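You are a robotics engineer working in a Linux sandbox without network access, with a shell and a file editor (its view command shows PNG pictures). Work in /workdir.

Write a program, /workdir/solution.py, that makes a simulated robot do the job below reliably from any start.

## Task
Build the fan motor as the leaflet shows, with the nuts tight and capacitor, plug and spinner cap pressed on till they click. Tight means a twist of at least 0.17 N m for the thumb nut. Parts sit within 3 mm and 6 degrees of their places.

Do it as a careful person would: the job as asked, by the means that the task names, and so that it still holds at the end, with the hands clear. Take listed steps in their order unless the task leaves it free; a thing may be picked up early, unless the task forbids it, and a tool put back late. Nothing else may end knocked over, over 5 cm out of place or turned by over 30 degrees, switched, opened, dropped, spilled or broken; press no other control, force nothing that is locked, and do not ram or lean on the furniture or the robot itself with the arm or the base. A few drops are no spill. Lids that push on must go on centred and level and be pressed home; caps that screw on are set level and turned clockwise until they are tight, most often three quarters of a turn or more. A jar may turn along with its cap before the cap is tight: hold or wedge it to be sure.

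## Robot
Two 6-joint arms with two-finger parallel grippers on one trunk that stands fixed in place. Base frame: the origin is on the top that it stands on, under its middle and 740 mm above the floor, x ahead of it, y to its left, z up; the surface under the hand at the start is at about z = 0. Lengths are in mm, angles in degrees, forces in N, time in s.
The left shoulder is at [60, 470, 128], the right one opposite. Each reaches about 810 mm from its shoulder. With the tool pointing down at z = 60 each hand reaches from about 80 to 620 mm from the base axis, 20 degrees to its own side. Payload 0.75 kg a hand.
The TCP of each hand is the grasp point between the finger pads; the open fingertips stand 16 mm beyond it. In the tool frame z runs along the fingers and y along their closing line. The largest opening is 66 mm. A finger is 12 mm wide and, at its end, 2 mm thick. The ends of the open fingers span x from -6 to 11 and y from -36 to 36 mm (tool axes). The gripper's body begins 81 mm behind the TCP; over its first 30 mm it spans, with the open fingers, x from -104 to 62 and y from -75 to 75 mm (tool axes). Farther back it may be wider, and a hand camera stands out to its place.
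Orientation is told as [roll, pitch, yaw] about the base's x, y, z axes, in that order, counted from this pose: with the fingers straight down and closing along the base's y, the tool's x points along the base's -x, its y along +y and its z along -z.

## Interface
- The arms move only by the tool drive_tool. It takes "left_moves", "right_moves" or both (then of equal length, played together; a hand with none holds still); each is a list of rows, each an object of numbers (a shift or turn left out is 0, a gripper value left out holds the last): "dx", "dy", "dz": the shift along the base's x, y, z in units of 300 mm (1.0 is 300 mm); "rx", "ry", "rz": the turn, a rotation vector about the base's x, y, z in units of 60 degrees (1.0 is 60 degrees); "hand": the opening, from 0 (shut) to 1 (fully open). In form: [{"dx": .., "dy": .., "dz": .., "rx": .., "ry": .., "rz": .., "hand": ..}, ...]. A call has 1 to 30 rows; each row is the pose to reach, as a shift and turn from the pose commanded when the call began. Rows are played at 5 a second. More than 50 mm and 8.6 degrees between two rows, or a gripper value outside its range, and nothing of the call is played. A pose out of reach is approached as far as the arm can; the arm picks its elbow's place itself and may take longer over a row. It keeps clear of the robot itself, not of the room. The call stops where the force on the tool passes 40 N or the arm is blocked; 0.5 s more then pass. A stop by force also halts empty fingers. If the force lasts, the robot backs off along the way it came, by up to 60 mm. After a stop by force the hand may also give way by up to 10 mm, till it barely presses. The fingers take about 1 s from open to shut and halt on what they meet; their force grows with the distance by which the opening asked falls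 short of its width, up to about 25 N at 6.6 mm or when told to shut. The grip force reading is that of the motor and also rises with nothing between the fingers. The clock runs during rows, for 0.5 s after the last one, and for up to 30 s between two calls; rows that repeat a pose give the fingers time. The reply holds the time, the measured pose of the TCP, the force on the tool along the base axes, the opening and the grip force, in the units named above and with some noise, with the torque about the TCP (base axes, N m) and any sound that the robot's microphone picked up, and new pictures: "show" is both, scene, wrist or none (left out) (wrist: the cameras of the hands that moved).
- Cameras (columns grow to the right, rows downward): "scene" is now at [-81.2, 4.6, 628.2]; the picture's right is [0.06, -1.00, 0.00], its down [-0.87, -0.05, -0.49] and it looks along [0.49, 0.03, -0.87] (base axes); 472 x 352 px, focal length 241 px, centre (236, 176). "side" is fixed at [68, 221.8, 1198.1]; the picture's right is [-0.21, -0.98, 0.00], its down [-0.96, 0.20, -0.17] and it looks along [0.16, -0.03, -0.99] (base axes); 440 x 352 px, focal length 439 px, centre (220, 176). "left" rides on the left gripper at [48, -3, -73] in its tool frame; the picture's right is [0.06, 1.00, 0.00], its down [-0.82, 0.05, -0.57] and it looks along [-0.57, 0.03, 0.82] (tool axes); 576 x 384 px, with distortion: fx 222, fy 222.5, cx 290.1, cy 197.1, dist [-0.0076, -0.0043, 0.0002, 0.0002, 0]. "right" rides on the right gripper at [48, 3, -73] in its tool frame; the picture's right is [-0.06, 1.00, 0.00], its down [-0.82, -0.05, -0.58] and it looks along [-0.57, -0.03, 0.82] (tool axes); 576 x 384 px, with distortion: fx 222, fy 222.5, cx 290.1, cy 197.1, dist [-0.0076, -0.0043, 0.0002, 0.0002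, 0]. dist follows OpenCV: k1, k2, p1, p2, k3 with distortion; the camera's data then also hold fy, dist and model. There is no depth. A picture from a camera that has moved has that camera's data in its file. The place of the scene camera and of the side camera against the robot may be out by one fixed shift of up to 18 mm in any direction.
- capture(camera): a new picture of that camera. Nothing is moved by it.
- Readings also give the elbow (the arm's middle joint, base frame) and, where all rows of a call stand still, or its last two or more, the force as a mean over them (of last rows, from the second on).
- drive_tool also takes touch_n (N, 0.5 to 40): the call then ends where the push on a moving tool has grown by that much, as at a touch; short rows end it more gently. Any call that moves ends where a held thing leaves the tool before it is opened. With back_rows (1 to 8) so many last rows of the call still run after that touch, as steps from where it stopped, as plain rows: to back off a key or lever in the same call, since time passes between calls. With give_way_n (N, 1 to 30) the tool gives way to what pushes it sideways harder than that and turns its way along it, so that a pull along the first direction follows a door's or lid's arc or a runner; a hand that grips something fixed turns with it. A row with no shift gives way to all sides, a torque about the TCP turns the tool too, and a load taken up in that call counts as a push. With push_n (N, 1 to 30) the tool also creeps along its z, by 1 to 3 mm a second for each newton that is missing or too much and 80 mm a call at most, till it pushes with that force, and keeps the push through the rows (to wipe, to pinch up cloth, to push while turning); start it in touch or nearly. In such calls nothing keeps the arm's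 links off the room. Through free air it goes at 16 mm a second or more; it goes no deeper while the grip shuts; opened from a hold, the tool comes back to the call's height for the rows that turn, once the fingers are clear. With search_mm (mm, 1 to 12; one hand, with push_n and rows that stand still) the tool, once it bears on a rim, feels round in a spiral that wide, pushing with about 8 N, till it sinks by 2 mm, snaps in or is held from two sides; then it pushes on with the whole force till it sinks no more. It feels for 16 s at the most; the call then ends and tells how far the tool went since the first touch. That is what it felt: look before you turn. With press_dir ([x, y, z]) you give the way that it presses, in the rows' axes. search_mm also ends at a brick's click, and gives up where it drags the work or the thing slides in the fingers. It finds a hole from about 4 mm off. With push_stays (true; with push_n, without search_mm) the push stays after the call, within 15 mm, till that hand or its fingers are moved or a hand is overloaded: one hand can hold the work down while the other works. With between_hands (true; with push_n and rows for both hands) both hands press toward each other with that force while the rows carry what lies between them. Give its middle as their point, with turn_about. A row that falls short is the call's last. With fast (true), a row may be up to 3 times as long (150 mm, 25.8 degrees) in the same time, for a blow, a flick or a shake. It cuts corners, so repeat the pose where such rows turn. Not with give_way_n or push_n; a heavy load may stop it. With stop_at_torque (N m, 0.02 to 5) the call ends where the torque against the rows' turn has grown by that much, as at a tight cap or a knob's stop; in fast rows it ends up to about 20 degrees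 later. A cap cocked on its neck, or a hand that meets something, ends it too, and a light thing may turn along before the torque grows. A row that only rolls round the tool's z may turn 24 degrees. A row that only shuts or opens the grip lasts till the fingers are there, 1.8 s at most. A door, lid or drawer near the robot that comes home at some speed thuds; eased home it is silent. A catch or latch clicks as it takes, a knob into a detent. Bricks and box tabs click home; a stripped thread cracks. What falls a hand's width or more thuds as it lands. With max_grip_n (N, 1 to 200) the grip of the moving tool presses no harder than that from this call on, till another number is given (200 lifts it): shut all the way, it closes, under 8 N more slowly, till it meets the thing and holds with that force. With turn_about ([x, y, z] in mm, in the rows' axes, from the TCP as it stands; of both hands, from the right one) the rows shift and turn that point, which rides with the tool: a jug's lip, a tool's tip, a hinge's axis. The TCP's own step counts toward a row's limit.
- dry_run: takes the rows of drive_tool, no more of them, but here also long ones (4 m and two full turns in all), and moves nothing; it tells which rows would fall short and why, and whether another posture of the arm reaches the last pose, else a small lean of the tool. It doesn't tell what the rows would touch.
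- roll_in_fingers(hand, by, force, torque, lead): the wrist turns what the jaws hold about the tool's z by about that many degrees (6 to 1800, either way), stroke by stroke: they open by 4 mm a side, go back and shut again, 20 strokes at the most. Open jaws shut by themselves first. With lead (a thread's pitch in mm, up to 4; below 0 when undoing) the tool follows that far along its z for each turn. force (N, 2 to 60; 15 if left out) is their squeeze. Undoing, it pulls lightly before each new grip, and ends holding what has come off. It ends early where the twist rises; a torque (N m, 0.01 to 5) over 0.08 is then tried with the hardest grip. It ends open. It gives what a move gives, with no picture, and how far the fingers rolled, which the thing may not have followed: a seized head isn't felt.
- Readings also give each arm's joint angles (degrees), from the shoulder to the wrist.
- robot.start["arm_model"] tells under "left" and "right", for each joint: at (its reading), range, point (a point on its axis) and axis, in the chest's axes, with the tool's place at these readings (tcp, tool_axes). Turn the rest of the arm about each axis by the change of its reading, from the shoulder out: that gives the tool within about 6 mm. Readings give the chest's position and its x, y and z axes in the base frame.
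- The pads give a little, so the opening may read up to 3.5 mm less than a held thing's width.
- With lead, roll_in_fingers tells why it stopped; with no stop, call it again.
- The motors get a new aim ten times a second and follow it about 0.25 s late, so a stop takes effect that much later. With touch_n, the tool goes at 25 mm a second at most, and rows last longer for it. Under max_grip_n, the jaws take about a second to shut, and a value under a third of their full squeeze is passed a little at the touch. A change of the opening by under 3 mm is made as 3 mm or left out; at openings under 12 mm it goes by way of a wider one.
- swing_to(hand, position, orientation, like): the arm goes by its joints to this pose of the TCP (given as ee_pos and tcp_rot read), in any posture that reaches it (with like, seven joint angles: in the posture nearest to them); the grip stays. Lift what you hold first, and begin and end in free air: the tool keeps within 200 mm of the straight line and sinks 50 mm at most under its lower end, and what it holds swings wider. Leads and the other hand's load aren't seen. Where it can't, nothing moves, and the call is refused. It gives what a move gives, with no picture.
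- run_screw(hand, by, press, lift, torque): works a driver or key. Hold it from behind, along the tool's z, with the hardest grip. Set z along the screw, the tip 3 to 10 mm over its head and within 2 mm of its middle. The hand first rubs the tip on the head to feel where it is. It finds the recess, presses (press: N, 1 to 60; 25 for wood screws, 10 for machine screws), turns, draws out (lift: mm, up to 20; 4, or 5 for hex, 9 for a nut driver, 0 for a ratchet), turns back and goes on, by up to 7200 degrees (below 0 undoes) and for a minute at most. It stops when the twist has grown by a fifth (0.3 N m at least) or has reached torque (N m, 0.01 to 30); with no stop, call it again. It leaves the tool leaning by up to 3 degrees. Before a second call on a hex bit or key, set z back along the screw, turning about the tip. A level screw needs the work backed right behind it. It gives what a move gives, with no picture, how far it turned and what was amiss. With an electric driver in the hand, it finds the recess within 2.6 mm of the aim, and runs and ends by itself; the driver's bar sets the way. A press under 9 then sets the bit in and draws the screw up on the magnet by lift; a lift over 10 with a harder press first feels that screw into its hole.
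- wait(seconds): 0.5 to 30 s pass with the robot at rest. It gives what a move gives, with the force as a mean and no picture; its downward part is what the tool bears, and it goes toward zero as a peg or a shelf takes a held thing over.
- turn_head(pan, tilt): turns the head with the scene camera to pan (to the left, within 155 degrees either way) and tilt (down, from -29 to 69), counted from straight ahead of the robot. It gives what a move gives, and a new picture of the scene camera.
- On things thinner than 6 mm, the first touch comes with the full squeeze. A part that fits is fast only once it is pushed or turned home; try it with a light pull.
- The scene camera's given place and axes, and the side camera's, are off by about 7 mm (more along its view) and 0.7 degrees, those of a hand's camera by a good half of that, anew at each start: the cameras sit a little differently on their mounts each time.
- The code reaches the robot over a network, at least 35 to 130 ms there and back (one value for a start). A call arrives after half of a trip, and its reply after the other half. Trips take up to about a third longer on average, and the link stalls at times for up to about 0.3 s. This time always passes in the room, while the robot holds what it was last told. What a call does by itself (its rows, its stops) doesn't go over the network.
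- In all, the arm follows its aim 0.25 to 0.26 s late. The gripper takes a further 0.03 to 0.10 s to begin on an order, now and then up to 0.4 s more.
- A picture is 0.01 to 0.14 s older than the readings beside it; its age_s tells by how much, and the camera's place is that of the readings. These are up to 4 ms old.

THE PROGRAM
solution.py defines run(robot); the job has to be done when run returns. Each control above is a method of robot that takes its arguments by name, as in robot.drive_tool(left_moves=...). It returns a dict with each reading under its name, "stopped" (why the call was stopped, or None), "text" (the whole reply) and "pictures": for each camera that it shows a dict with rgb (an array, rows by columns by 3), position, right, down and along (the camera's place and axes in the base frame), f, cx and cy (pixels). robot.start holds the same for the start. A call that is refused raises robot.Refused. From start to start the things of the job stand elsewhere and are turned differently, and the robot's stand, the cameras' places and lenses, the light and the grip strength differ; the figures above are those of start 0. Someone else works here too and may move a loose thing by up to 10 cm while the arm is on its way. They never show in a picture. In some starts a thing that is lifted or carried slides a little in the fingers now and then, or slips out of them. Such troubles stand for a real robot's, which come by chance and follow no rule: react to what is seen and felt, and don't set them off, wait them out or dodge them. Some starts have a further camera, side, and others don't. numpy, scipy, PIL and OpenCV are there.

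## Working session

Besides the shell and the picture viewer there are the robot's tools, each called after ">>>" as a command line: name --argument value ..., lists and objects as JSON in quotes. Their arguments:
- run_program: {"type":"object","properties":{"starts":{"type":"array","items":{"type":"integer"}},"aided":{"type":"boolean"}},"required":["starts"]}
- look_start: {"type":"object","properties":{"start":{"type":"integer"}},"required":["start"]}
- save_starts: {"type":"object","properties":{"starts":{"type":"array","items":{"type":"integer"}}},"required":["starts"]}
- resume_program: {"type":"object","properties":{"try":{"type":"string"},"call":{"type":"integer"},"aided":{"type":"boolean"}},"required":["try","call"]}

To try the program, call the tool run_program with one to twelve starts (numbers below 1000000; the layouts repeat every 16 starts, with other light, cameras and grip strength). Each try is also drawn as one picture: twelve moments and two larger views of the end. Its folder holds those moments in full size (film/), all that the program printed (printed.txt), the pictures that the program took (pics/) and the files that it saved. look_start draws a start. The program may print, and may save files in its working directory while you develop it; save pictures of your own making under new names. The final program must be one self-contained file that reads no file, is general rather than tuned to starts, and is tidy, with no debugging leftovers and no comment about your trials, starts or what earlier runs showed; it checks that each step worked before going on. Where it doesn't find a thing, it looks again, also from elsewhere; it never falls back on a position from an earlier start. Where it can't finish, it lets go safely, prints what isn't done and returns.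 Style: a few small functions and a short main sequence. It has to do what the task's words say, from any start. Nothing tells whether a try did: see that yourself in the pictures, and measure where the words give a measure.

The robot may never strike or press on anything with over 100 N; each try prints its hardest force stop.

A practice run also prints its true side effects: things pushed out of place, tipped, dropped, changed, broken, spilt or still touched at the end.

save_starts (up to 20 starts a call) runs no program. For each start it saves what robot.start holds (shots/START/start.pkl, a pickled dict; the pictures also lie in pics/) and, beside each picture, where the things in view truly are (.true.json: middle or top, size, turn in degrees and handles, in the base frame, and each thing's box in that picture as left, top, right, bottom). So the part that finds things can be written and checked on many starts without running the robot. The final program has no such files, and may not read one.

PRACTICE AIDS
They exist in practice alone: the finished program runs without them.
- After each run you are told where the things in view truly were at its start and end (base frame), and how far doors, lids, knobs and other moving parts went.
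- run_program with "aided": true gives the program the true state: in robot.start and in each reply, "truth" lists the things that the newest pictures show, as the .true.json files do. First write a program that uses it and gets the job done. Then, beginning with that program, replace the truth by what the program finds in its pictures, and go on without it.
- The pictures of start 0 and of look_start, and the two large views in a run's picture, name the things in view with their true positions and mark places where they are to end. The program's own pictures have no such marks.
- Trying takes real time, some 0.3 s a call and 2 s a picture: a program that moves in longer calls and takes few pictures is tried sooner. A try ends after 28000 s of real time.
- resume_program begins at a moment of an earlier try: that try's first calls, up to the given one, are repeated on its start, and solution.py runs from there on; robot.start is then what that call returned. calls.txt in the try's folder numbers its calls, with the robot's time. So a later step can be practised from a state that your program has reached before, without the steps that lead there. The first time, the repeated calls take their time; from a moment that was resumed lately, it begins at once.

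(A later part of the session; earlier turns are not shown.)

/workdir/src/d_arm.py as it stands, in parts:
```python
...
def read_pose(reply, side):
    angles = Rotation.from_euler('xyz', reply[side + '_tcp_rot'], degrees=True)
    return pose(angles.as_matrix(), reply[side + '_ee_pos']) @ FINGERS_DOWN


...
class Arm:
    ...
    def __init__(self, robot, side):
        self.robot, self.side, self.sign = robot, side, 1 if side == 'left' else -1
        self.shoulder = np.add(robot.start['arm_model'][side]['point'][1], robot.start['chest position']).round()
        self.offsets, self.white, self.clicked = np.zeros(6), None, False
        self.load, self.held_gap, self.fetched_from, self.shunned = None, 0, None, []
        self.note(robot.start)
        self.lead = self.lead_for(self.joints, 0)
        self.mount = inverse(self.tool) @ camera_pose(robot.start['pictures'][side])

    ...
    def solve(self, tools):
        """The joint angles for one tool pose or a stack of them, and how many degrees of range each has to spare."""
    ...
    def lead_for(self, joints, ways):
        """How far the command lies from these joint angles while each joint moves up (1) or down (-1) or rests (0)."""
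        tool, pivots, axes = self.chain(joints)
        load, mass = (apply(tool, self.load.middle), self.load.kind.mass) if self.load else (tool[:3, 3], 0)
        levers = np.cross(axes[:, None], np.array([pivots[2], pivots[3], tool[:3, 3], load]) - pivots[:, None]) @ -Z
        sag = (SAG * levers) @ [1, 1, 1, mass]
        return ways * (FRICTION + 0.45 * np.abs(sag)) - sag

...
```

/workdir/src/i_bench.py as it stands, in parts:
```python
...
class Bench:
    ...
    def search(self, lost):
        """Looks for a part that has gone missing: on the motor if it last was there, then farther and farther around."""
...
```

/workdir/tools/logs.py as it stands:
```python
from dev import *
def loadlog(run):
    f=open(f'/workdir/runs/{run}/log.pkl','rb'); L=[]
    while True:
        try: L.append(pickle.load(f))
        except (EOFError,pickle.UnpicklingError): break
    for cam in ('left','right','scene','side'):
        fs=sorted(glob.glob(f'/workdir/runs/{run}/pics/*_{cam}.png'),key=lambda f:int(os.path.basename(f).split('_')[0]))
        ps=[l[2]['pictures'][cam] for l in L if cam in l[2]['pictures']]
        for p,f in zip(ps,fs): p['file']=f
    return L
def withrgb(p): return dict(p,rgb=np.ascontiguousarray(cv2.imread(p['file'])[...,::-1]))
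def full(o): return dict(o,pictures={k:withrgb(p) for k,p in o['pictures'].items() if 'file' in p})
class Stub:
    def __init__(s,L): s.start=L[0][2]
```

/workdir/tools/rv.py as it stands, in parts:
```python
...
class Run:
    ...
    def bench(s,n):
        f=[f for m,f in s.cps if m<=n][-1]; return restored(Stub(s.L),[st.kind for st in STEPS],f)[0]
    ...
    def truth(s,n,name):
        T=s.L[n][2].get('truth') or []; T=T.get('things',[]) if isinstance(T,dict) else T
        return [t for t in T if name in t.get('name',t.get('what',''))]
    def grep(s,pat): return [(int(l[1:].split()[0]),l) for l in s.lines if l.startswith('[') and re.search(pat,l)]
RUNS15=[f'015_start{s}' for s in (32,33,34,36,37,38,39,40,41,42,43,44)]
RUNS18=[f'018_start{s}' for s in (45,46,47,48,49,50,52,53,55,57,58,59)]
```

View /workdir/view/m.png

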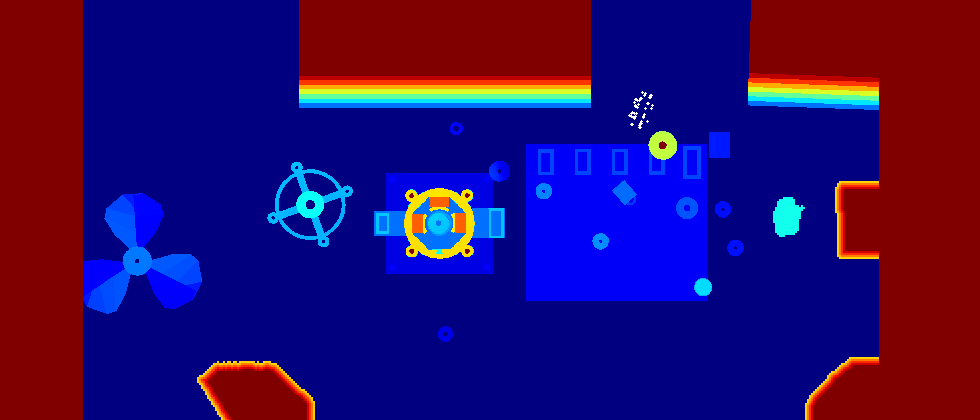

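```bash
cd /workdir; cat tools/nutyaw.py; python3 tools/nutyaw.py 020 75 86 | cut -c1-200
```

```text
from rv import *
run=sys.argv[1]
for st in sys.argv[2:]:
    R=Run(f'{run}_start{st}'); print('==',st); out=[]; 
    for n,l in R.grep('ROLLED|STEP 1[0-4]'):
        if 'STEP' in l: out.append('\n'); continue
        o,p=R.L[n][2],R.L[n-1][2]; tcp=np.array(o['left_ee_pos'])
        T=[min(R.truth(m,'nut'),key=lambda t:np.linalg.norm(np.subtract(t['centre'],p['left_ee_pos']))) if R.truth(m,'nut') else None for m in (n-1,n)]
        if None in T: continue
        dj=p['left_joint angles'][-1]-o['left_joint angles'][-1]; dy=(T[0]['yaw']-T[1]['yaw']+20)%360-20
        s=o.get('stopped') or ''; s='T' if 'torque' in s else 'L' if 'left the tool' in s else 'F' if s else '-'
        if 'fast' in l and s=='-' and abs(dj-dy)<8: continue
        out.append(f"{'f' if 'fast' in l else 'S'}{s}{dj:.0f}/{dy:.0f}"+(f"(F{p['left_finger_force']:.0f})" if 'slow' in l else ''))
    print(' '.join(out))
== 75

 fT19/20 ST17/2(F33) S-14/12 
 fT15/20 ST25/3(F33) S-14/12 
 f-319/300 fT5/0 S-44/13(F33) ST7/0(F33) S-15/1 
 fT295/300 ST1/2(F33) S-15/2 

== 86

 f-318/310 fT288/292 S-43/2(F26) ST30/0(F26) S-14/4 
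 fT278/278 S-43/17(F26) ST5/0(F26) S-15/0 
 f-318/0 f-318/0 f-320/0 f-317/0 f-319/0 f-318/0 f-318/0 f-318/0 f-318/0 fT16/16 ST9/9(F26) S-15/6 
 f-319/300 fT3/0 S-45/8(F26) ST4/1(F26) S-14/0 
```

```bash
cd /workdir; for s in 75 76 77 78 79 80 81 82 84 86 87 88; do echo "== $s" $(sed -n '/STEP 14/,$p' runs/020_start$s/dev.txt | grep -E "STEP|PECK|pressed|TAMPED|SEEN" | sed -E 's/^\[[^]]*\] *//; s/STEP [0-9]+ (\w+).*/|\1:/; s/PECK.*height (\S+) (IN|blocked).*/\2(\1)/; s/pressed ([0-9]+) short by (\S+) push \S+ (.{0,14}).*/p\1{\3}/; s/SEEN.*\] (sits|OFF).*/\1/; s/blocked/b/; s/None//' | tr '\n' ' '); done
```

```text
== 75 |plug: IN(0.5) sits |capacitor: p14{snap} IN(-1.7) OFF |drive: IN(1.1) sits |impeller: b(37.9) b(37.0) b(36.8) b(37.0) b(38.2) b(39.2) b(37.3) b(37.0) b(37.8) IN(28.2) sits |spinner: p14{snap} IN(-0.6) sits
== 76 |plug: p14{snap} IN(-1.0) sits |capacitor: b(7.5) b(7.3) p14{snap} IN(-2.0) sits |drive: b(48.6) IN(-0.3) sits |impeller: IN(0.1) sits |spinner: p14{} p19{snap} IN(-0.1) sits
== 77 |plug: p14{snap} IN(-0.9) sits |capacitor: b(8.0) p14{snap} IN(-1.7) sits |drive: IN(0.3) sits |impeller: IN(0.5) sits |spinner: p14{snap} IN(0.1) sits
== 78 |plug: p14{snap} IN(-1.0) sits |capacitor: b(8.9) p14{} p19{} b(4.8) b(9.7) p14{} p19{} b(7.2) b(8.1) p14{} p19{} b(5.2) b(8.7) b(8.9) b(9.2) b(8.4) b(7.8) p14{} p19{snap} IN(-2.1) OFF |drive: IN(0.8) sits |impeller: IN(0.4) sits |spinner: b(10.5) p14{snap} IN(0.1) sits
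== 79 |plug: p14{snap} IN(-1.0) sits |capacitor: IN(-0.4) OFF |drive: IN(0.4) sits |impeller: IN(-0.0) sits |spinner: p14{snap} IN(0.1) sits
== 80 |plug: p14{snap} IN(0.0) sits |capacitor: p14{snap} IN(-1.6) sits |drive: IN(0.6) sits |impeller: IN(1.8) sits |spinner: p14{snap} IN(0.9) sits
== 81 |plug: p14{snap} IN(-1.1) sits |capacitor: p14{snap} IN(-1.5) sits |drive: IN(0.5) sits |impeller: IN(2.2) sits |spinner: p14{} p19{snap} IN(-0.6) sits
== 82 |plug: p14{snap} IN(-0.9) sits |capacitor: b(8.9) b(9.2) b(8.7) p14{snap} IN(-0.7) sits |drive: b(49.3) b(49.2) b(49.2) IN(0.8) sits |impeller: b(37.7) IN(0.6) sits |spinner: IN(-0.3) sits
== 84 |plug: p14{snap} IN(-2.1) sits |capacitor: b(8.0) p14{} p19{} b(11.6) p14{} p19{} b(6.0) p14{} p19{} b(10.9) b(21.1) b(19.5) p14{} p19{} b(13.9) b(19.4) b(19.4) b(22.0) p14{snap} IN(-1.4) sits |drive: IN(0.6) sits |impeller: IN(0.2) sits |spinner: p14{snap} IN(-0.8) sits
== 86 |plug: p14{snap} IN(-1.0) sits |capacitor: p14{snap} IN(-2.5) sits |drive: b(47.5) IN(0.6) sits |impeller: IN(0.6) sits |spinner: p14{snap} IN(-0.4) sits
== 87 |plug: IN(-0.6) sits |capacitor: b(7.5) p14{snap} IN(-1.6) sits |drive: IN(0.9) sits |impeller: IN(2.5) sits |spinner: p14{} p19{snap} IN(-0.1) sits
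== 88 |plug: p14{} p19{} b(8.7) b(10.1) p14{snap} IN(0.2) sits |capacitor: p14{snap} IN(-0.6) OFF |drive: IN(1.4) sits |impeller: IN(0.8) sits |spinner: p14{} p19{snap} IN(-0.3) sits
```

```bash
cd /workdir; python3 tools/nutyaw.py 020 76 77 78 79 80 81 82 84 87 88 | grep -v '^$' | cut -c1-200; grep -E "STEP 1[0-3]|ROLLED (slow|more)|STOP.*torque" runs/020_start75/dev.txt | cut -c1-250 | head -32
```

```text
== 76
 f-319/307 fT128/127 S-45/47(F33) S-44/45(F32) fL150/75 S-44/1(F33) S-45/-1(F33) fT3/0 S-43/6(F33) ST0/0(F33) S-16/0 
 f-319/329 fT285/286 ST4/5(F32) S-15/1 
 fT302/303 S-44/17(F33) S-44/0(F33) fT13/0 S-44/1(F33) ST24/0(F34) S-14/1 
 f-318/292 fT28/1 ST1/2(F33) S-15/1 
== 77
 fT14/21 ST26/3(F26) S-14/10 
 fT265/264 S-44/24(F26) ST2/0(F26) S-15/1 
 fT16/15 S-45/21(F26) ST9/0(F26) S-14/1 
 f-319/302 fT34/34 ST4/1(F26) S-13/10 
== 78
 fT186/184 S-44/44(F31) S-45/45(F30) fT13/12 ST22/6(F30) S-14/12 
 fT276/275 S-43/26(F30) S-43/1(F30) fL96/0 S-43/1(F30) S-44/2(F30) fT3/0 ST1/0(F30) S-14/1 
 f-319/328 fT275/275 S-43/18(F30) SL44/1(F30) fT33/0 S-44/1(F30) S-45/0(F30) fT5/0 S-44/1(F30) S-44/1(F30) fT3/0 S-43/0(F31) ST1/0(F30) S-14/1 
 f-318/273 fT9/8 ST22/0(F30) S-14/2 
== 79
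 f-319/303 fT297/300 S-43/15(F33) S-43/2(F33) fT5/0 ST-0/0(F33) S-15/1 
 fT274/274 ST9/3(F33) ST6/6 
 f-320/304 f-319/295 fT4/-15 ST37/14(F33) S-14/11 
 fL320/263 S-44/16(F32) ST12/0(F32) S-14/0 
== 80
 fL120/28 S-45/10(F33) ST1/1(F33) S-14/4 
 fT262/264 ST11/2(F33) S-14/12 
 fT309/305 ST13/4(F33) S-14/10 
 f-319/301 fT298/302 S-45/16(F33) ST12/0(F33) S-14/0 
== 81
 fT272/272 S-44/17(F26) S-44/1(F26) fL99/1 ST26/0(F26) S-14/1 
 fT278/275 S-43/23(F26) S-44/1(F26) fT5/0 S-43/1(F26) S-43/1(F26) fL273/1 ST0/0(F26) S-14/1 
 fT265/263 ST19/5(F26) S-14/12 
 fT297/296 S-44/6(F26) ST1/2(F26) S-14/3 
== 82
 fT274/274 S-43/16(F33) ST0/0(F33) S-15/1 
 fT14/11 S-44/26(F33) S-43/4(F33) fT4/0 S-43/1(F33) ST2/0(F33) S-15/0 
 f-318/299 fT4/4 S-44/9(F33) S-45/8(F32) f-317/4 fL94/0 S-45/1(F33) S-44/1(F33) fT4/-2 S-44/1(F33) ST9/0(F33) S-13/1 
 f-318/331 fT264/268 S-43/12(F34) ST1/0(F33) S-15/0 
== 84
 f-319/333 fT266/265 S-45/12(F34) ST7/0(F33) S-14/2 
 f-319/300 fT290/289 ST17/15(F33) S-15/0 
 fT317/311 S-43/21(F33) S-43/1(F33) fL248/1 ST0/0(F33) S-15/0 
 fT289/287 ST3/2(F34) S-15/0 
== 87
 f-319/329 fT252/252 ST3/3(F33) S-14/9 
 fT136/120 S-44/43(F33) S-44/42(F33) fT131/134 ST12/4(F33) S-14/12 
 fT272/274 S-43/16(F33) S-44/1(F33) fT4/0 S-44/1(F33) ST0/0(F33) S-15/1 
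 fT153/151 S-45/47(F33) S-45/46(F32) fT235/232 S-45/43(F33) S-45/44(F33) fT25/20 S-44/19(F33) ST7/0(F32) S-14/2 
== 88
 fL251/227 S-44/44(F24) S-44/5(F24) fL66/0 ST4/0(F24) S-15/0 
 fL172/158 S-44/45(F24) S-44/45(F24) fL12/1 ST21/21(F24) S-15/4 
 f-319/304 f-319/286 fL84/0 SL16/0(F24) S-43/17(F24) f-318/0 fT224/0 S-44/3(F24) S-44/5(F24) fL60/0 S-44/1(F23) ST6/0(F24) S-15/1 
 fL54/10 S-44/23(F24) ST1/0(F24) S-15/0 
[386 1034s] STEP 10 thumb nut cpu 144
[448 1168s]    STOP stopped in row 4 (left hand): the torque grew by the amount asked; the commanded pose is now the measured one
[455 1180s]    STOP stopped in row 11 (left hand): the torque grew by the amount asked; the commanded pose is now the measured one
[455 1180s]   ROLLED slow [-0.53 -1.21  6.69] roll -90.0 gap 20.4 [-0.04, -0.12, -0.11] [-1.2, 1.8, 0.5] None TRUE [-3.2 -2.7  0.1] tilt 0
[456 1182s]   ROLLED more [-0.52 -0.83  6.66] roll -104.0 gap 20.4 [0.1, 0.04, 0.35] [1.1, 0.0, 3.0] None TRUE [-3.2 -2.7  0.1] tilt 0
[458 1186s] STEP 11 thumb nut cpu 149
[526 1328s]    STOP stopped in row 4 (left hand): the torque grew by the amount asked; the commanded pose is now the measured one
[532 1339s]    STOP stopped in row 15 (left hand): the torque grew by the amount asked; the commanded pose is now the measured one
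[532 1339s]   ROLLED slow [-0.68 -0.25  5.58] roll -1.4 gap 20.4 [0.07, -0.07, -0.06] [-0.8, -0.2, 1.7] None TRUE [-4.2 -2.  -1. ] tilt 0
[533 1342s]   ROLLED more [-0.63  0.17  5.64] roll -15.6 gap 20.4 [0.06, -0.14, 0.35] [-2.3, -0.2, -5.5] None TRUE [-4.2 -2.  -1. ] tilt 0
[535 1345s] STEP 12 thumb nut cpu 155
[610 1516s]    STOP stopped in row 3 (left hand): the torque grew by the amount asked; the commanded pose is now the measured one
[617 1530s]   ROLLED slow [-5.81 -2.85  3.86] roll -99.3 gap 19.7 [0.05, -0.12, 0.16] [8.7, -5.4, -3.3] None TRUE [-4.1 -3.  -0.9] tilt 0
[624 1540s]    STOP stopped in row 6 (left hand): the torque grew by the amount asked; the commanded pose is now the measured one
[624 1540s]   ROLLED slow [-0.61 -0.27  5.42] roll -66.0 gap 20.4 [-0.08, 0.0, -0.13] [-2.1, 2.1, -1.4] None TRUE [-4.1 -3.  -0.9] tilt 0
[625 1542s]   ROLLED more [-1.65 -1.63  5.5 ] roll -80.5 gap 21.4 [0.12, 0.07, 0.26] [2.7, -1.1, -1.6] None TRUE [-4.1 -3.  -0.9] tilt 0
[627 1546s] STEP 13 thumb nut cpu 166
[706 1726s]    STOP stopped in row 15 (left hand): the torque grew by the amount asked; the commanded pose is now the measured one
[712 1735s]    STOP stopped in row 4 (left hand): the torque grew by the amount asked; the commanded pose is now the measured one
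[712 1735s]   ROLLED slow [0.02 0.48 5.03] roll 23.1 gap 21.8 [-0.22, 0.02, -0.08] [-1.1, 1.8, -1.7] None TRUE [-3.2 -3.2 -0.1] tilt 0
[713 1737s]   ROLLED more [-0.39 -0.06  5.2 ] roll 7.8 gap 21.8 [0.06, 0.12, 0.12] [0.3, -1.0, 0.7] None TRUE [-3.2 -3.2 -0.1] tilt 0
```

```bash
cd /workdir; cat > tools/nutt.py <<'E'
from rv import *
run=sys.argv[1]
for st in sys.argv[2:]:
    R=Run(f'{run}_start{st}'); out=[f'== {st}']
    for n,l in R.grep('ROLLED (slow|more)|STEP 1[0-3]'):
        if 'STEP' in l: out.append('\n'); continue
        o,p=R.L[n][2],R.L[n-1][2]
        T=[min(R.truth(m,'nut'),key=lambda t:np.linalg.norm(np.subtract(t['centre'],p['left_ee_pos']))) if R.truth(m,'nut') else None for m in (n-1,n)]
        dj=p['left_joint angles'][-1]-o['left_joint angles'][-1]; dy=(T[0]['yaw']-T[1]['yaw']+20)%360-20 if None not in T else -99
        s=o.get('stopped') or ''; s='T' if 'torque' in s else 'L' if 'left the tool' in s else 'F' if s else '-'
        out.append(f"{'m' if 'more' in l else 'S'}{s}{dj:.0f}/{dy:.0f}[{100*p['left_wrist_torque'][2]:.0f}>{100*o['left_wrist_torque'][2]:.0f} g{p['left_finger_gap']:.1f}>{o['left_finger_gap']:.1f} f{np.hypot(*o['left_ft_force'][:2]):.0f}]")
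    print(' '.join(out))
E
python3 tools/nutt.py 020 76 78 81 82 87 88
```

```text
== 76 
 S-45/47[-1>4 g20.5>20.5 f6] S-44/45[-2>7 g20.2>20.2 f8] S-44/1[6>4 g21.2>15.5 f16] S-45/-1[10>7 g21.5>15.2 f13] S-43/6[7>44 g21.2>19.5 f3] ST0/0[4>5 g21.0>20.8 f2] m-16/0[5>6 g20.8>15.0 f7] 
 ST4/5[1>-15 g21.8>21.8 f0] m-15/1[-15>7 g21.8>21.8 f2] 
 S-44/17[-9>24 g20.8>21.8 f9] S-44/0[-2>21 g21.8>22.0 f7] S-44/1[0>30 g21.8>21.5 f3] ST24/0[5>-5 g21.8>20.2 f1] m-14/1[-5>36 g20.2>21.5 f1] 
 ST1/2[6>-5 g21.5>21.5 f3] m-15/1[-5>13 g21.5>21.8 f2]
== 78 
 S-44/44[-2>5 g20.4>20.2 f3] S-45/45[-2>5 g20.2>20.2 f7] ST22/6[0>-16 g21.9>20.6 f1] m-14/12[-16>33 g20.6>20.6 f3] 
 S-43/26[-2>43 g21.6>20.7 f4] S-43/1[7>47 g21.1>20.6 f2] S-43/1[7>40 g20.6>20.1 f17] S-44/2[5>28 g20.6>19.6 f18] ST1/0[0>-8 g20.2>20.4 f2] m-14/1[-8>39 g20.4>21.4 f6] 
 S-43/18[-4>47 g21.8>20.7 f8] SL44/1[17>4 g20.9>0.0 f3] S-44/1[1>21 g20.6>19.4 f6] S-45/0[8>-11 g20.7>17.9 f8] S-44/1[0>15 g20.4>19.4 f7] S-44/1[14>17 g20.7>19.6 f5] S-43/0[0>30 g20.6>20.7 f15] ST1/0[4>-4 g20.2>20.4 f1] m-14/1[-4>27 g20.4>21.4 f3] 
 ST22/0[3>-8 g21.9>20.2 f7] m-14/2[-8>39 g20.2>21.4 f5]
== 81 
 S-44/17[-7>24 g21.1>22.0 f12] S-44/1[3>13 g22.0>21.1 f6] ST26/0[-3>-9 g22.0>20.5 f2] m-14/1[-9>31 g20.5>21.7 f4] 
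 S-43/23[1>43 g22.0>20.5 f1] S-44/1[9>18 g20.8>20.5 f5] S-43/1[0>38 g20.5>20.1 f16] S-43/1[0>20 g20.5>20.5 f4] ST0/0[11>-3 g20.5>20.5 f1] m-14/1[-3>35 g20.5>21.7 f7] 
 ST19/5[-1>-6 g21.7>20.5 f2] m-14/12[-6>38 g20.5>20.5 f3] 
 S-44/6[-1>30 g21.4>20.5 f1] ST1/2[6>-5 g20.5>20.5 f3] m-14/3[-5>31 g20.5>21.4 f3]
== 82 
 S-43/16[-4>49 g21.6>20.8 f17] ST0/0[3>-6 g21.2>21.2 f3] m-15/1[-6>18 g21.2>21.6 f2] 
 S-44/26[7>25 g20.8>22.0 f3] S-43/4[0>46 g21.6>21.6 f10] S-43/1[4>38 g21.6>21.6 f7] ST2/0[6>-29 g21.6>21.6 f2] m-15/0[-29>3 g21.6>21.2 f2] 
 S-44/9[0>20 g21.6>20.8 f8] S-45/8[6>-4 g20.8>20.8 f2] S-45/1[-2>11 g21.2>20.4 f5] S-44/1[-3>16 g20.8>20.0 f3] S-44/1[-2>9 g21.2>20.8 f6] ST9/0[-8>-11 g21.2>20.4 f0] m-13/1[-11>42 g20.4>21.2 f1] 
 S-43/12[-4>50 g22.4>21.6 f8] ST1/0[2>-20 g21.6>21.6 f3] m-15/0[-20>13 g21.6>21.2 f0]
== 87 
 ST3/3[0>-5 g21.4>21.4 f2] m-14/9[-5>28 g21.4>21.8 f3] 
 S-44/43[0>2 g21.4>21.3 f5] S-44/42[-3>3 g20.5>20.3 f3] ST12/4[-2>-14 g21.1>20.3 f1] m-14/12[-14>35 g20.3>20.5 f1] 
 S-43/16[0>48 g21.8>20.6 f8] S-44/1[6>29 g20.5>19.4 f7] S-44/1[9>39 g21.0>20.8 f12] ST0/0[10>5 g20.5>20.5 f2] m-15/1[5>27 g20.5>21.4 f3] 
 S-45/47[2>3 g21.4>21.0 f3] S-45/46[0>6 g20.6>20.3 f1] S-45/43[-2>5 g22.1>21.8 f6] S-45/44[-3>6 g21.6>21.6 f10] S-44/19[3>8 g21.1>21.3 f4] ST7/0[-5>-22 g20.6>20.3 f1] m-14/2[-22>36 g20.3>21.0 f4]
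== 88 
 S-44/44[3>25 g20.7>20.7 f9] S-44/5[6>10 g20.7>20.7 f9] ST4/0[1>-10 g20.7>20.7 f2] m-15/0[-10>25 g20.7>21.4 f1] 
 S-44/45[-2>4 g21.8>21.8 f4] S-44/45[1>3 g21.8>21.8 f1] ST21/21[6>-5 g21.4>21.4 f0] m-15/4[-5>21 g21.4>21.8 f2] 
 SL16/0[5>1 g21.8>0.0 f1] S-43/17[-2>36 g21.8>20.7 f11] S-44/3[11>17 g20.7>20.7 f17] S-44/5[-1>18 g20.3>20.3 f4] S-44/1[-3>13 g21.1>20.3 f3] ST6/0[-3>-7 g21.1>20.7 f4] m-15/1[-7>26 g20.7>21.8 f5] 
 S-44/23[1>22 g21.4>21.4 f7] ST1/0[2>-10 g21.8>21.8 f2] m-15/0[-10>11 g21.8>21.8 f4]
```

```bash
cd /workdir; cat > tools/heard.py <<'E'
from rv import *
run=sys.argv[1]
for st in sys.argv[2:]:
    R=Run(f'{run}_start{st}'); steps=R.grep('STEP'); out=[]
    for n,(name,kw,o) in enumerate(R.L):
        if o.get('heard'): out.append(f"{n}(s{[l.split()[3] for m,l in steps if m<n][-1:]}):{o['heard']}".replace("['",'').replace("']",''))
    print(st,*out)
if len(sys.argv)>3: print(R.truth(len(R.L)-8,'nut')[:1])
E
python3 tools/heard.py 020 75 76 77 78 79 80 81 82 84 86 87 88; grep -E "STEP 1[2]|ROLLED|gripped|SEEN|MISHAP" runs/020_start86/dev.txt | awk -F'[][ ]' '$2>720 && $2<850' | cut -c1-200 | head -50
```

```text
75 762(s14):snap 810(s15):snap 986(s18):snap
76 1073(s14):snap 1136(s15):snap 1237(s18):snap
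77 828(s14):snap 883(s15):snap 952(s18):snap
78 1151(s14):snap 1309(s15):snap 1413(s18):snap
79 869(s14):snap 901(s15):snap 951(s18):snap
80 703(s14):snap 742(s15):snap 835(s18):snap
81 98(s1):thud 827(s14):snap 878(s15):snap 960(s18):snap
82 957(s14):snap 1033(s15):snap 1149(s18):snap
84 789(s14):snap 962(s15):snap 1018(s18):snap
86 748(s12):thud 1054(s14):snap 1096(s15):snap 1184(s18):snap
87 901(s14):snap 955(s15):snap 1044(s18):snap
88 860(s14):snap 901(s15):snap 978(s18):snap
[{'name': 'thumb nut', 'centre': [326.0, 222.0, 104.0], 'size': [23.0, 23.0, 15.0], 'yaw': 33.0, 'tilt': 0, 'foot_top_z': [97.0, 112.0]}]
[736 1791s]  SEEN thumb nut released at 7.5 [0.92 0.89 0.87] [ 0.14  0.88  4.85 -0.94  0.06 -0.47] OFF TRUE [-0.7  0.2 -0.3] tilt 0
[746 1804s]    gripped [ 0.36 -1.43  1.08] gap 22.0 force 19.4 [-0.08, -0.06, 0.02] [-1.9, 3.4, -0.1]
[747 1808s]   ROLLED fast [-2.03  3.92 15.97] roll -159.3 gap 22.0 [0.11, 0.11, 0.03] [2.3, -4.6, 7.0] None TRUE [ 1.2 -2.7  9.6] tilt 0
[753 1817s]    gripped [-0.27 -0.32  0.64] gap 19.0 force 0.1 [-0.01, 0.03, 0.01] [0.0, -0.9, 0.5]
[754 1820s]   ROLLED fast [-0.24  0.47 10.93] roll -159.4 gap 19.0 [0.05, -0.02, 0.01] [-0.7, -1.1, -0.1] None TRUE [ 41.2  41.3 -10.4] tilt 0
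[758 1827s]    gripped [-0.09  0.59  0.03] gap 19.0 force 0.1 [0.05, 0.01, 0.01] [-1.7, 2.9, 1.0]
[759 1831s]   ROLLED fast [-0.96 -0.83  9.32] roll -159.5 gap 19.0 [0.07, 0.02, -0.02] [0.6, -0.6, 1.4] None TRUE [ 41.2  41.3 -10.4] tilt 0
[762 1837s]    gripped [ 0.94 -0.41 -1.07] gap 19.0 force 0.0 [0.08, 0.08, -0.01] [-0.3, -0.8, 1.4]
[763 1841s]   ROLLED fast [-1.17  0.27  8.12] roll -159.8 gap 19.0 [0.08, 0.02, 0.02] [-1.0, 0.3, 0.2] None TRUE [ 41.2  41.3 -10.4] tilt 0
[769 1849s]    gripped [ 0.22 -0.81  0.44] gap 19.0 force 0.1 [0.13, 0.05, -0.01] [0.4, 0.7, 0.0]
[770 1853s]   ROLLED fast [-2.82  2.56 14.11] roll -159.2 gap 19.0 [0.07, 0.06, 0.02] [2.0, -3.2, 0.5] None TRUE [ 41.2  41.3 -10.4] tilt 0
[777 1863s]    gripped [-0.12 -1.95 -3.02] gap 19.0 force 0.0 [0.1, 0.01, 0.0] [0.5, 0.6, 0.7]
[778 1866s]   ROLLED fast [-0.31  1.38  6.77] roll -159.3 gap 19.0 [0.08, -0.02, 0.0] [0.5, 0.0, 1.3] None TRUE [ 41.2  41.3 -10.4] tilt 0
[785 1876s]    gripped [-0.13 -1.04  0.07] gap 19.0 force 0.2 [0.1, -0.05, 0.03] [0.4, -0.7, -0.7]
[786 1880s]   ROLLED fast [-1.6   2.38 11.65] roll -159.3 gap 19.0 [-0.09, -0.1, -0.02] [0.0, -1.6, 0.1] None TRUE [ 41.2  41.3 -10.4] tilt 0
[792 1889s]    gripped [-0.17  0.32  1.09] gap 19.0 force 0.0 [-0.05, 0.0, -0.03] [-1.0, 2.1, 0.7]
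[793 1892s]   ROLLED fast [0.89 0.05 9.3 ] roll -159.7 gap 19.0 [0.11, -0.01, -0.01] [0.0, -0.9, 0.4] None TRUE [ 41.2  41.3 -10.4] tilt 0
[797 1899s]    gripped [ 0.74 -0.66  0.97] gap 19.0 force 0.1 [-0.11, 0.01, -0.04] [0.2, -0.6, -2.3]
[798 1903s]   ROLLED fast [-1.17  0.62 11.88] roll -159.2 gap 19.0 [0.04, -0.01, -0.01] [1.0, -1.2, -0.4] None TRUE [ 41.2  41.3 -10.4] tilt 0
[804 1912s]    gripped [-0.47 -0.39 -0.09] gap 19.0 force 0.0 [-0.03, -0.04, -0.01] [-1.6, 4.4, -0.1]
[805 1915s]   ROLLED fast [0.41 0.69 7.91] roll -159.4 gap 19.0 [-0.06, -0.03, 0.02] [-0.8, 2.3, -0.2] None TRUE [ 41.2  41.3 -10.4] tilt 0
[807 1918s]  SEEN thumb nut released at 0.0 [-0.38 -0.34 -0.35] [-0.08 -0.02 -1.87 -0.03 -0.09 -0.65] OFF TRUE [41.3 41.8 -8. ] tilt 0
[807 1918s] MISHAP the thumb nut does not sit fast in its place [276.37  88.57 104.5 ]
[820 1962s]    gripped gap 21.8 (width 23.0) force 25.8
[831 1979s]  SEEN thumb nut released at 5.3 [1.01 0.97 0.96] [ 0.74  0.05  4.01 -0.36  0.57 -0.65] OFF TRUE [-0.4  1.2  0.9] tilt 0
[840 1992s]    gripped [ 0.03  1.02 -0.67] gap 20.6 force 11.9 [0.02, 0.04, -0.01] [1.1, -2.5, 0.4]
[841 1996s]   ROLLED fast [ 0.35  0.32 10.34] roll -159.3 gap 20.6 [-0.15, -0.06, 0.06] [1.1, -2.6, -2.9] None TRUE [-1.2  0.1  4.9] tilt 0
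[846 2004s]    gripped [-0.44 -0.8   0.58] gap 20.6 force 14.2 [0.1, 0.05, -0.06] [1.6, -3.3, 1.0]
[847 2008s]   ROLLED fast [-0.25  0.94 10.17] roll -159.0 gap 20.6 [0.1, 0.06, 0.01] [1.8, -2.5, 3.2] None TRUE [-1.2  0.1  3.9] tilt 0
```

```bash
cd /workdir; awk -F'[][ ]' '$2>=728 && $2<=778' runs/020_start86/dev.txt | cut -c1-190; cat tools/calls.py | head -20
```

```text
[728 1780s]   over rim 10.8 [-1.21  0.32 13.    0.1   0.31 -0.2 ] push -0.6
[729 1782s]   dipped 10.8 [-0.59  0.28  8.92 -0.34 -0.07 -0.2 ] push 5.2
[729 1782s]  PECK thumb nut (0, 0) height 8.9 blocked -1.9
[730 1783s]    hold thumb nut gap 20.5 len 247 [0.62] [-0.16 -0.03  0.42  0.05  0.12  0.12] TRUE [-0.5  2.   0.4] tilt 1
[730 1783s]    base share 0.47 len 514 [ 0.42 -0.8   0.47 -0.07 -0.09  0.01]
[732 1785s]     trim off [1.01 1.14 0.97] tilt [-0.23  0.   -0.02] lead [-0.07 -1.23  0.66  0.3  -0.35 -0.04] push -0.6
[733 1786s]     trim off [ 0.23 -0.22  0.39] tilt [-0.36  0.25 -0.02] lead [ 0.03  0.18 -0.16 -0.22  0.26 -0.03] push -0.7
[733 1786s]   over rim 10.8 [ 0.17 -0.11 13.41 -0.01  0.45  0.02] push -0.7
[734 1788s]   dipped 10.8 [-0.27 -0.41  7.02 -0.61  0.22  0.02] push 1.1
[734 1788s]  PECK thumb nut (-1.1, 0) height 7.0 IN
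[736 1791s]    base share 0.43 len 779 [ 0.47  0.09  0.92 -0.06 -0.03  0.04]
[736 1791s]  SEEN thumb nut released at 7.5 [0.92 0.89 0.87] [ 0.14  0.88  4.85 -0.94  0.06 -0.47] OFF TRUE [-0.7  0.2 -0.3] tilt 0
[741 1799s]     trim off [-0.14  0.09 -3.43] tilt [-0.    0.05 -0.  ] lead [-0.19  1.1   0.89  0.05 -0.78 -0.34] push 1.2
[742 1800s]     trim off [ 0.15 -0.82 -0.29] tilt [-0.67 -0.31  0.11] lead [ 0.02  0.94  0.13  0.02 -0.28  0.12] push -1.8
[743 1801s]     trim off [ 0.99 -1.35  0.01] tilt [-0.86 -0.55  0.  ] lead [ 0.01  0.89  0.14 -0.1  -0.45  0.59] push 0.0
[744 1802s]     trim off [ 0.81 -1.12 -0.31] tilt [-0.75 -0.64 -0.1 ] lead [ 0.07 -0.01  0.07 -0.14 -0.28  0.  ] push -1.8
[745 1803s]     trim off [-0.75  0.07 -0.74] tilt [-0.26 -0.48 -0.11] lead [ 0.15  0.03  0.04 -0.11 -0.18  0.17] push -0.7
[746 1804s]    gripped [ 0.36 -1.43  1.08] gap 22.0 force 19.4 [-0.08, -0.06, 0.02] [-1.9, 3.4, -0.1]
[747 1808s]   ROLLED fast [-2.03  3.92 15.97] roll -159.3 gap 22.0 [0.11, 0.11, 0.03] [2.3, -4.6, 7.0] None TRUE [ 1.2 -2.7  9.6] tilt 0
[748 1809s]     trim off [-2.05  3.47 -5.78] tilt [ 0.37 -0.    0.  ] lead [-0.02  0.12  0.89  0.15 -0.33 -0.23] push 0.9
[749 1810s]     trim off [-0.52  2.   -1.96] tilt [ 0.42  0.21 -0.13] lead [ 0.16 -0.94  0.56 -0.19 -0.15  0.18] push -0.6
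[750 1814s]     trim off [-0.23  2.15 -3.34] tilt [ 0.37  0.39 -0.  ] lead [ 0.07 -0.85  0.57  0.01 -0.34  1.23] push -0.3
[751 1815s]     trim off [-0.91 -0.54 -0.56] tilt [-0.54  0.41  0.01] lead [ 0.03  1.01 -0.1  -0.09  0.25 -0.08] push -0.1
[752 1816s]     trim off [ 0.28 -0.73 -0.58] tilt [-0.6   0.    0.01] lead [ 0.03 -0.03  0.06  0.17 -0.28  0.12] push -0.2
[753 1817s]    gripped [-0.27 -0.32  0.64] gap 19.0 force 0.1 [-0.01, 0.03, 0.01] [0.0, -0.9, 0.5]
[754 1820s]   ROLLED fast [-0.24  0.47 10.93] roll -159.4 gap 19.0 [0.05, -0.02, 0.01] [-0.7, -1.1, -0.1] None TRUE [ 41.2  41.3 -10.4] tilt 0
[755 1822s]     trim off [ 0.3   0.72 -1.13] tilt [-0.12 -0.22  0.  ] lead [ 0.1  -0.02  0.15 -0.22 -0.07  0.33] push 0.6
[756 1825s]     trim off [ 1.03  0.25 -2.33] tilt [-0.28 -0.28  0.  ] lead [ 0.08  0.06  0.26 -0.15 -0.43  1.12] push -0.6
[757 1826s]     trim off [ 0.04 -1.1   0.04] tilt [-0.98 -0.24  0.  ] lead [ 0.02  0.92  0.14 -0.14 -0.28 -0.07] push -1.3
[758 1827s]    gripped [-0.09  0.59  0.03] gap 19.0 force 0.1 [0.05, 0.01, 0.01] [-1.7, 2.9, 1.0]
[759 1831s]   ROLLED fast [-0.96 -0.83  9.32] roll -159.5 gap 19.0 [0.07, 0.02, -0.02] [0.6, -0.6, 1.4] None TRUE [ 41.2  41.3 -10.4] tilt 0
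[760 1832s]     trim off [-0.77 -0.74  0.92] tilt [-0.89 -0.3  -0.  ] lead [ 0.09  0.79  0.17 -0.16 -0.11  0.43] push 0.6
[761 1836s]     trim off [-0.34 -0.36  0.91] tilt [-0.87 -0.45  0.  ] lead [ 0.12  0.73  0.26 -0.29 -0.2   0.61] push 1.1
[762 1837s]    gripped [ 0.94 -0.41 -1.07] gap 19.0 force 0.0 [0.08, 0.08, -0.01] [-0.3, -0.8, 1.4]
[763 1841s]   ROLLED fast [-1.17  0.27  8.12] roll -159.8 gap 19.0 [0.08, 0.02, 0.02] [-1.0, 0.3, 0.2] None TRUE [ 41.2  41.3 -10.4] tilt 0
[764 1842s]     trim off [-1.29  0.34  2.02] tilt [-0.96 -0.24 -0.  ] lead [ 0.03  0.49  0.41 -0.06 -0.08  0.25] push 1.1
[765 1845s]     trim off [-0.05  0.42  2.22] tilt [-0.97 -0.44 -0.  ] lead [ 0.02  0.51  0.34 -0.24 -0.14  1.09] push 0.0
[766 1846s]     trim off [ 1.25 -0.62  1.42] tilt [-1.23 -0.77  0.11] lead [-0.01 -1.06  0.07 -0.15 -0.29  0.14] push -1.9
[767 1847s]     trim off [1.36 0.56 0.08] tilt [-0.82 -0.83  0.21] lead [ 0.03 -1.    0.1  -0.25 -0.28  0.19] push -2.0
[769 1849s]    gripped [ 0.22 -0.81  0.44] gap 19.0 force 0.1 [0.13, 0.05, -0.01] [0.4, 0.7, 0.0]
[770 1853s]   ROLLED fast [-2.82  2.56 14.11] roll -159.2 gap 19.0 [0.07, 0.06, 0.02] [2.0, -3.2, 0.5] None TRUE [ 41.2  41.3 -10.4] tilt 0
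[771 1854s]     trim off [-2.8   2.25 -4.1 ] tilt [-0.56  0.32 -0.  ] lead [-0.1   0.08  0.7   0.35 -0.03 -0.3 ] push 0.1
[772 1855s]     trim off [-1.53  1.25 -1.43] tilt [0.15 0.35 0.17] lead [-0.19 -0.99  0.59  0.25 -0.2  -0.21] push 0.6
[773 1859s]     trim off [-0.99  2.21 -2.78] tilt [0.58 0.11 0.  ] lead [-0.06 -0.83  0.5  -0.26 -0.14  0.77] push -0.4
[774 1860s]     trim off [-0.33  0.64 -2.86] tilt [ 0.2  -0.13 -0.19] lead [ 0.04  1.1   0.01 -0.02  0.27 -0.15] push 0.3
[775 1861s]     trim off [-0.01  0.55 -2.77] tilt [ 0.21 -0.23 -0.19] lead [ 0.01  1.11 -0.04 -0.1  -0.01  0.04] push 1.6
[777 1863s]    gripped [-0.12 -1.95 -3.02] gap 19.0 force 0.0 [0.1, 0.01, 0.0] [0.5, 0.6, 0.7]
[778 1866s]   ROLLED fast [-0.31  1.38  6.77] roll -159.3 gap 19.0 [0.08, -0.02, 0.0] [0.5, 0.0, 1.3] None TRUE [ 41.2  41.3 -10.4] tilt 0
# calls.py RUN START lo hi : readings per call
from rv import *
run,st,lo,hi=sys.argv[1:5]; R=Run(f'{run}_start{st}')
for n in range(int(lo),int(hi)+1):
    name,kw,o=R.L[n]; side='right' if 'right_moves' in kw else 'left'
    if side+'_ee_pos' not in o: print(n,name); continue
    rows=kw.get(side+'_moves',[]); l=rows[-1] if rows else {}
    print(n,side[0],len(rows),np.array([l.get(k,0) for k in('dx','dy','dz')]).__mul__(300).round(),np.array([l.get(k,0) for k in('rx','ry','rz')]).__mul__(60).round(),'h%.0f'%(66*l['hand']) if 'hand' in l else '',*[f'{k[:5]}={v}' for k,v in kw.items() if 'moves' not in k and k!='show'],'->',o[side+'_ee_pos'],np.round(o[side+'_tcp_rot']),'F',np.round(o[side+'_ft_force']),'T',o[side+'_wrist_torque'][2],'gap',o[side+'_finger_gap'],(o.get('stopped') or '').split(': ')[-1][:38],o.get('heard') or '', o[side+'_joint angles'] if len(sys.argv)>5 else '')
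```

```bash
cd /workdir; cat > tools/u12.py <<'E'
from rv import *
D=[]
for st in '75 76 77 78 79 80 81 82 84 86 87 88'.split():
    R=Run('020_start'+st); b=R.bench(400); A=b.left
    T={}
    for n,l in R.grep('trim off'): T.setdefault(n,np.array(re.search(r'lead \[(.*?)\]',l).group(1).split(),float))
    for n,l in R.grep('ROLLED fast'):
        o,p=R.L[n][2],R.L[n-1][2]
        if o.get('stopped') or n+1 not in T: continue
        q1=A.solve(read_pose(o,'left'))[0]; q0=A.solve(read_pose(p,'left'))[0]; dq=q1-q0
        lead0=T[n+1]+dq+A.lead_for(q1,0)-A.lead_for(q0,0); fr=A.lead_for(q0,1)-A.lead_for(q0,0)
        D.append(np.r_[dq[:5],(lead0/fr)[:5],np.subtract(o['left_ee_pos'],p['left_ee_pos'])])
D=np.array(D); print(len(D)); print('tcp move mean',D[:,10:].mean(0),'sd',D[:,10:].std(0),'z pct',np.percentile(D[:,12],[1,5,50,95,99]))
for j in range(5):
    print(j+1,*[f"[{lo},{hi}] n{m.sum()} {D[m,j].mean():+.2f}±{D[m,j].std():.2f}" for lo,hi in((-3,-.6),(-.6,-.2),(-.2,.2),(.2,.6),(.6,3)) for m in [(D[:,5+j]>lo)&(D[:,5+j]<=hi)] if m.any()])
for lo,hi in((-3,-.6),(-.6,.6),(.6,3)):
    m=(D[:,6]>lo)&(D[:,6]<=hi); print('shoulder',lo,hi,m.sum(),D[m,10:].mean(0),D[m,10:].std(0),D[m,:5].mean(0))
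E
python3 tools/u12.py
```

```text
314
tcp move mean [-0.04 -0.36 -0.2 ] sd [0.67 0.6  0.88] z pct [-1.99 -1.4  -0.3   1.33  2.6 ]
1 [-3,-0.6] n50 -0.04±0.07 [-0.6,-0.2] n65 +0.01±0.09 [-0.2,0.2] n101 +0.04±0.08 [0.2,0.6] n61 +0.05±0.08 [0.6,3] n37 +0.07±0.11
2 [-3,-0.6] n85 -0.10±0.15 [-0.2,0.2] n128 +0.00±0.06 [0.2,0.6] n3 +0.12±0.12 [0.6,3] n98 +0.16±0.14
3 [-3,-0.6] n25 +0.26±0.41 [-0.6,-0.2] n32 +0.05±0.17 [-0.2,0.2] n160 -0.04±0.21 [0.2,0.6] n69 -0.02±0.16 [0.6,3] n28 -0.02±0.21
4 [-3,-0.6] n85 -0.11±0.17 [-0.6,-0.2] n47 -0.03±0.17 [-0.2,0.2] n63 +0.00±0.18 [0.2,0.6] n53 +0.10±0.17 [0.6,3] n66 +0.14±0.19
5 [-3,-0.6] n88 -0.18±0.24 [-0.6,-0.2] n54 -0.04±0.18 [-0.2,0.2] n52 -0.02±0.23 [0.2,0.6] n43 +0.01±0.20 [0.6,3] n68 +0.01±0.28
shoulder -3 -0.6 85 [-0.05 -0.57  0.57] [0.59 0.62 0.74] [ 0.05 -0.1   0.04  0.   -0.18]
shoulder -0.6 0.6 131 [ 0.04 -0.22 -0.15] [0.61 0.56 0.7 ] [ 0.01  0.01  0.02  0.   -0.1 ]
shoulder 0.6 3 98 [-0.13 -0.35 -0.94] [0.8 0.6 0.5] [ 0.03  0.16 -0.06  0.04  0.02]
```

```bash
cd /workdir; for x in "79 165 212" "79 380 402" "82 152 164" "82 1074 1084" "84 463 472" "86 190 202" "86 276 284" "86 1124 1146" "87 316 326"; do set -- $x; echo "== $1"; awk -F'[][ ]' -v a=$2 -v b=$3 '$2>=a && $2<=b' runs/020_start$1/dev.txt | grep -E "plan |refit|at grip|gripped|STOP|MISHAP|hold|down" | sed -E 's/ [0-9]+s\] +/] /; s/stopped in row//; s/the push on the moving tool grew.*//' | cut -c1-150; done
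```

```text
== 79
[166] plan red pole [459.15  63.98  14.11] move left cost 10.3 lean 52 width 13 tool tilt 37
[168] refit red pole q 0.64 [0.49 0.63 0.44] [-5.52  4.17 -0.24 -0.07  0.21 -0.18]
[169] refit red pole q 0.64 [0.44 0.54 0.45] [ 0.04 -0.21  0.1   0.1   0.2  -0.03]
[174] at grip [-2.46 -1.61 -2.93 -0.53 -1.15  0.15] push 7.0
[174] gripped gap 35.2 (width 13.2) force 0.1
[176] MISHAP the fingers missed the red pole [453.68  68.05  14.14]
[179] plan red pole [457.35  66.86  14.8 ] move left cost 10.2 lean 90 width 13 tool tilt 0
[180] refit red pole q 0.74 [0.7  0.68 0.66] [ 0.17 -0.01 -0.21  0.4   0.41 -0.14]
[182] at grip [-0.28  0.32 -0.49 -0.14  0.1   0.03] push 2.4
[183] gripped gap 19.0 (width 13.2) force 33.1
[185] MISHAP the fingers missed the red pole [457.52  66.79  14.41]
[188] plan red pole [457.95  63.92  14.64] move left cost 10.9 lean 98 width 13 tool tilt 8
[189] refit red pole q 0.62 [0.56 0.56 0.55] [-0.16  1.28 -0.06  0.46 -0.03 -0.03]
[192] at grip [ 0.79 -0.22 -0.71  0.34  0.4  -0.48] push 0.7
[193] gripped gap 12.5 (width 13.2) force 33.0
[194] hold red pole gap 12.5 len 760 [0.35] [-0.9   0.89  0.92 -0.61 -0.01  0.05] TRUE [ 4.7 -4.9 -0.4] tilt 90
[196] hold red pole gap 12.5 len 750 [0.37] [-0.84 -0.11  0.79  0.84  0.62 -0.16] TRUE [ 3.6 -1.6  0.8] tilt 90
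[199] down [ 1.09 -0.49 -1.17 -0.53 -0.25 -0.17] push 1.0
[201] refit red pole q 0.76 [0.61 0.63 0.61] [ 0.16  1.75 -0.3   0.07 -0.26 -0.16]
[201] plan red pole [333.11  49.26  25.85] move right cost 5.7 lean 45 width 13 tool tilt 45
[205] refit red pole q 0.74 [0.57 0.54 0.39] [5.2  2.02 1.8  0.58 0.07 1.57]
[206] refit red pole q 0.73 [0.58 0.55 0.41] [ 0.47 -0.25  0.97  0.49 -0.51 -1.16]
[209] at grip [-0.19 -0.58 -0.22 -0.05 -0.28  0.39] push 0.8
[210] gripped gap 23.6 (width 13.2) force 32.8
[212] MISHAP the fingers missed the red pole [338.96  51.03  28.15]
== 79
[380] refit rotor q 0.65 [0.14 0.15] [ 2.62 -1.35  1.04  1.12 -1.02  0.79]
[387] at grip [ 0.55  0.27  6.98 -0.08  0.27  0.35] push 0.4
[387] gripped gap 30.2 (width 8.0) force 0.0
[389] MISHAP the fingers missed the rotor [479.96 -38.72  71.74]
[394] plan rotor [481.48 -36.94  71.27] move right cost 7.0 lean 15 width 8 tool tilt 15
[395] refit rotor q 0.65 [0.22 0.22] [-0.38  0.37 -0.63 -0.48  0.06  0.4 ]
[397] at grip [-0.07 -0.24  0.78  0.14  0.17 -0.03] push 1.8
[398] gripped gap 7.3 (width 8.0) force 32.9
[399] hold rotor gap 7.3 len 899 [0.39] [ 0.65 -0.57 -0.38  0.05  0.7   0.02] TRUE [-1.5 -3.5 -0.6] tilt 0
[400] STOP  5 (right hand): the arm was blocked; the commanded pose is now the measured one
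[401] MISHAP the hand met something on its way None
== 82
[154] plan red pole [136.06 229.53  13.46] move left cost 8.6 lean 90 width 13 tool tilt 0
[156] refit red pole q 0.79 [0.78 0.73 0.72] [-0.04 -0.4   0.55  0.07  0.37  0.13]
[160] at grip [-0.48 -0.04 -0.89 -0.14 -0.72  0.19] push -1.8
[161] gripped gap 18.8 (width 13.2) force 32.4
[163] MISHAP the fingers missed the red pole [135.95 229.13  14.05]
== 82
[1075] plan impeller [259.9  528.94  12.3 ] direct left cost 0.2 lean 0 width 42 tool tilt 0
[1077] refit impeller q 1.05 [0.04 0.05] [ 0.7   0.39  1.7   0.42 -0.21  0.04]
[1081] at grip [-1.49  0.43 -4.58 -0.35 -0.   -0.01] push 3.7
[1081] gripped gap 64.4 (width 42.0) force 0.1
[1083] MISHAP the fingers missed the impeller [260.55 529.24  14.06]
== 84
[464] refit thumb nut q 1.02 [0.58 0.58] [ 0.16 -0.75  1.15  0.08  0.06 -1.73]
[469] at grip [ 2.49 -1.5  -2.89  0.31  0.34 -0.11] push -0.6
[469] gripped gap 33.1 (width 23.0) force 0.0
[471] MISHAP the fingers missed the thumb nut [447.84 -17.83   8.09]
== 86
[190] down [ 0.26 -1.01  0.56  0.11 -0.09 -0.61] push -1.7
[192] refit red pole q 0.77 [0.61 0.53 0.37] [ 0.21 -0.33  0.14 -0.15 -0.17 -0.97]
[192] plan red pole [146.35  22.67  25.64] direct left cost 0.2 lean 0 width 13 tool tilt 0
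[196] refit red pole q 0.65 [0.41 0.44 0.31] [-0.2  -2.43 -0.2   0.65 -0.15  0.15]
[198] at grip [-0.24  0.22  0.91 -0.21  0.   -0.1 ] push 1.8
[199] gripped gap 24.2 (width 13.2) force 26.4
[201] MISHAP the fingers missed the red pole [146.09  19.96  25.43]
== 86
[276] plan yellow pole [389.06  32.5   24.3 ] direct left cost 0.4 lean 0 width 13 tool tilt 0
[278] refit yellow pole q 0.75 [0.56 0.48 0.37] [ 1.64 -1.68  1.3   0.1  -0.4  -0.78]
[280] at grip [ 1.1  -0.59  0.54 -0.02  0.31  0.46] push 0.8
[281] gripped gap 20.6 (width 13.2) force 25.9
[283] MISHAP the fingers missed the yellow pole [390.53  30.78  25.6 ]
== 86
[1125] plan impeller [354.   550.99  11.46] direct left cost 0.2 lean 0 width 42 tool tilt 0
[1127] refit impeller q 1.10 [0.1  0.06] [1.76 0.02 0.79 0.14 0.01 0.03]
[1131] at grip [-2.97 -0.95 -5.52  0.03 -0.32 -0.12] push 8.7
[1131] gripped gap 64.1 (width 42.0) force 0.4
[1133] MISHAP the fingers missed the impeller [355.77 550.98  12.25]
[1138] plan impeller [336.69 545.38  11.97] direct left cost 0.1 lean 0 width 42 tool tilt 0
[1139] refit impeller q 0.96 [-0.03 -0.03] [ 0.62 -0.44  0.49  0.24  0.04  0.01]
[1143] at grip [-1.1   2.23 -4.99 -0.6  -0.15  0.09] push 8.6
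[1143] gripped gap 63.8 (width 42.0) force 0.0
[1145] MISHAP the fingers missed the impeller [337.33 544.88  12.43]
== 87
[318] refit rotor q 0.71 [0.13 0.09] [-2.21 -0.55  0.07  0.09  0.26 -1.49]
[323] at grip [-2.78  1.01 -2.91 -0.17 -0.1  -0.28] push 1.5
[323] gripped gap 30.2 (width 8.0) force 0.2
[325] MISHAP the fingers missed the rotor [134.08 -60.39  70.98]
```

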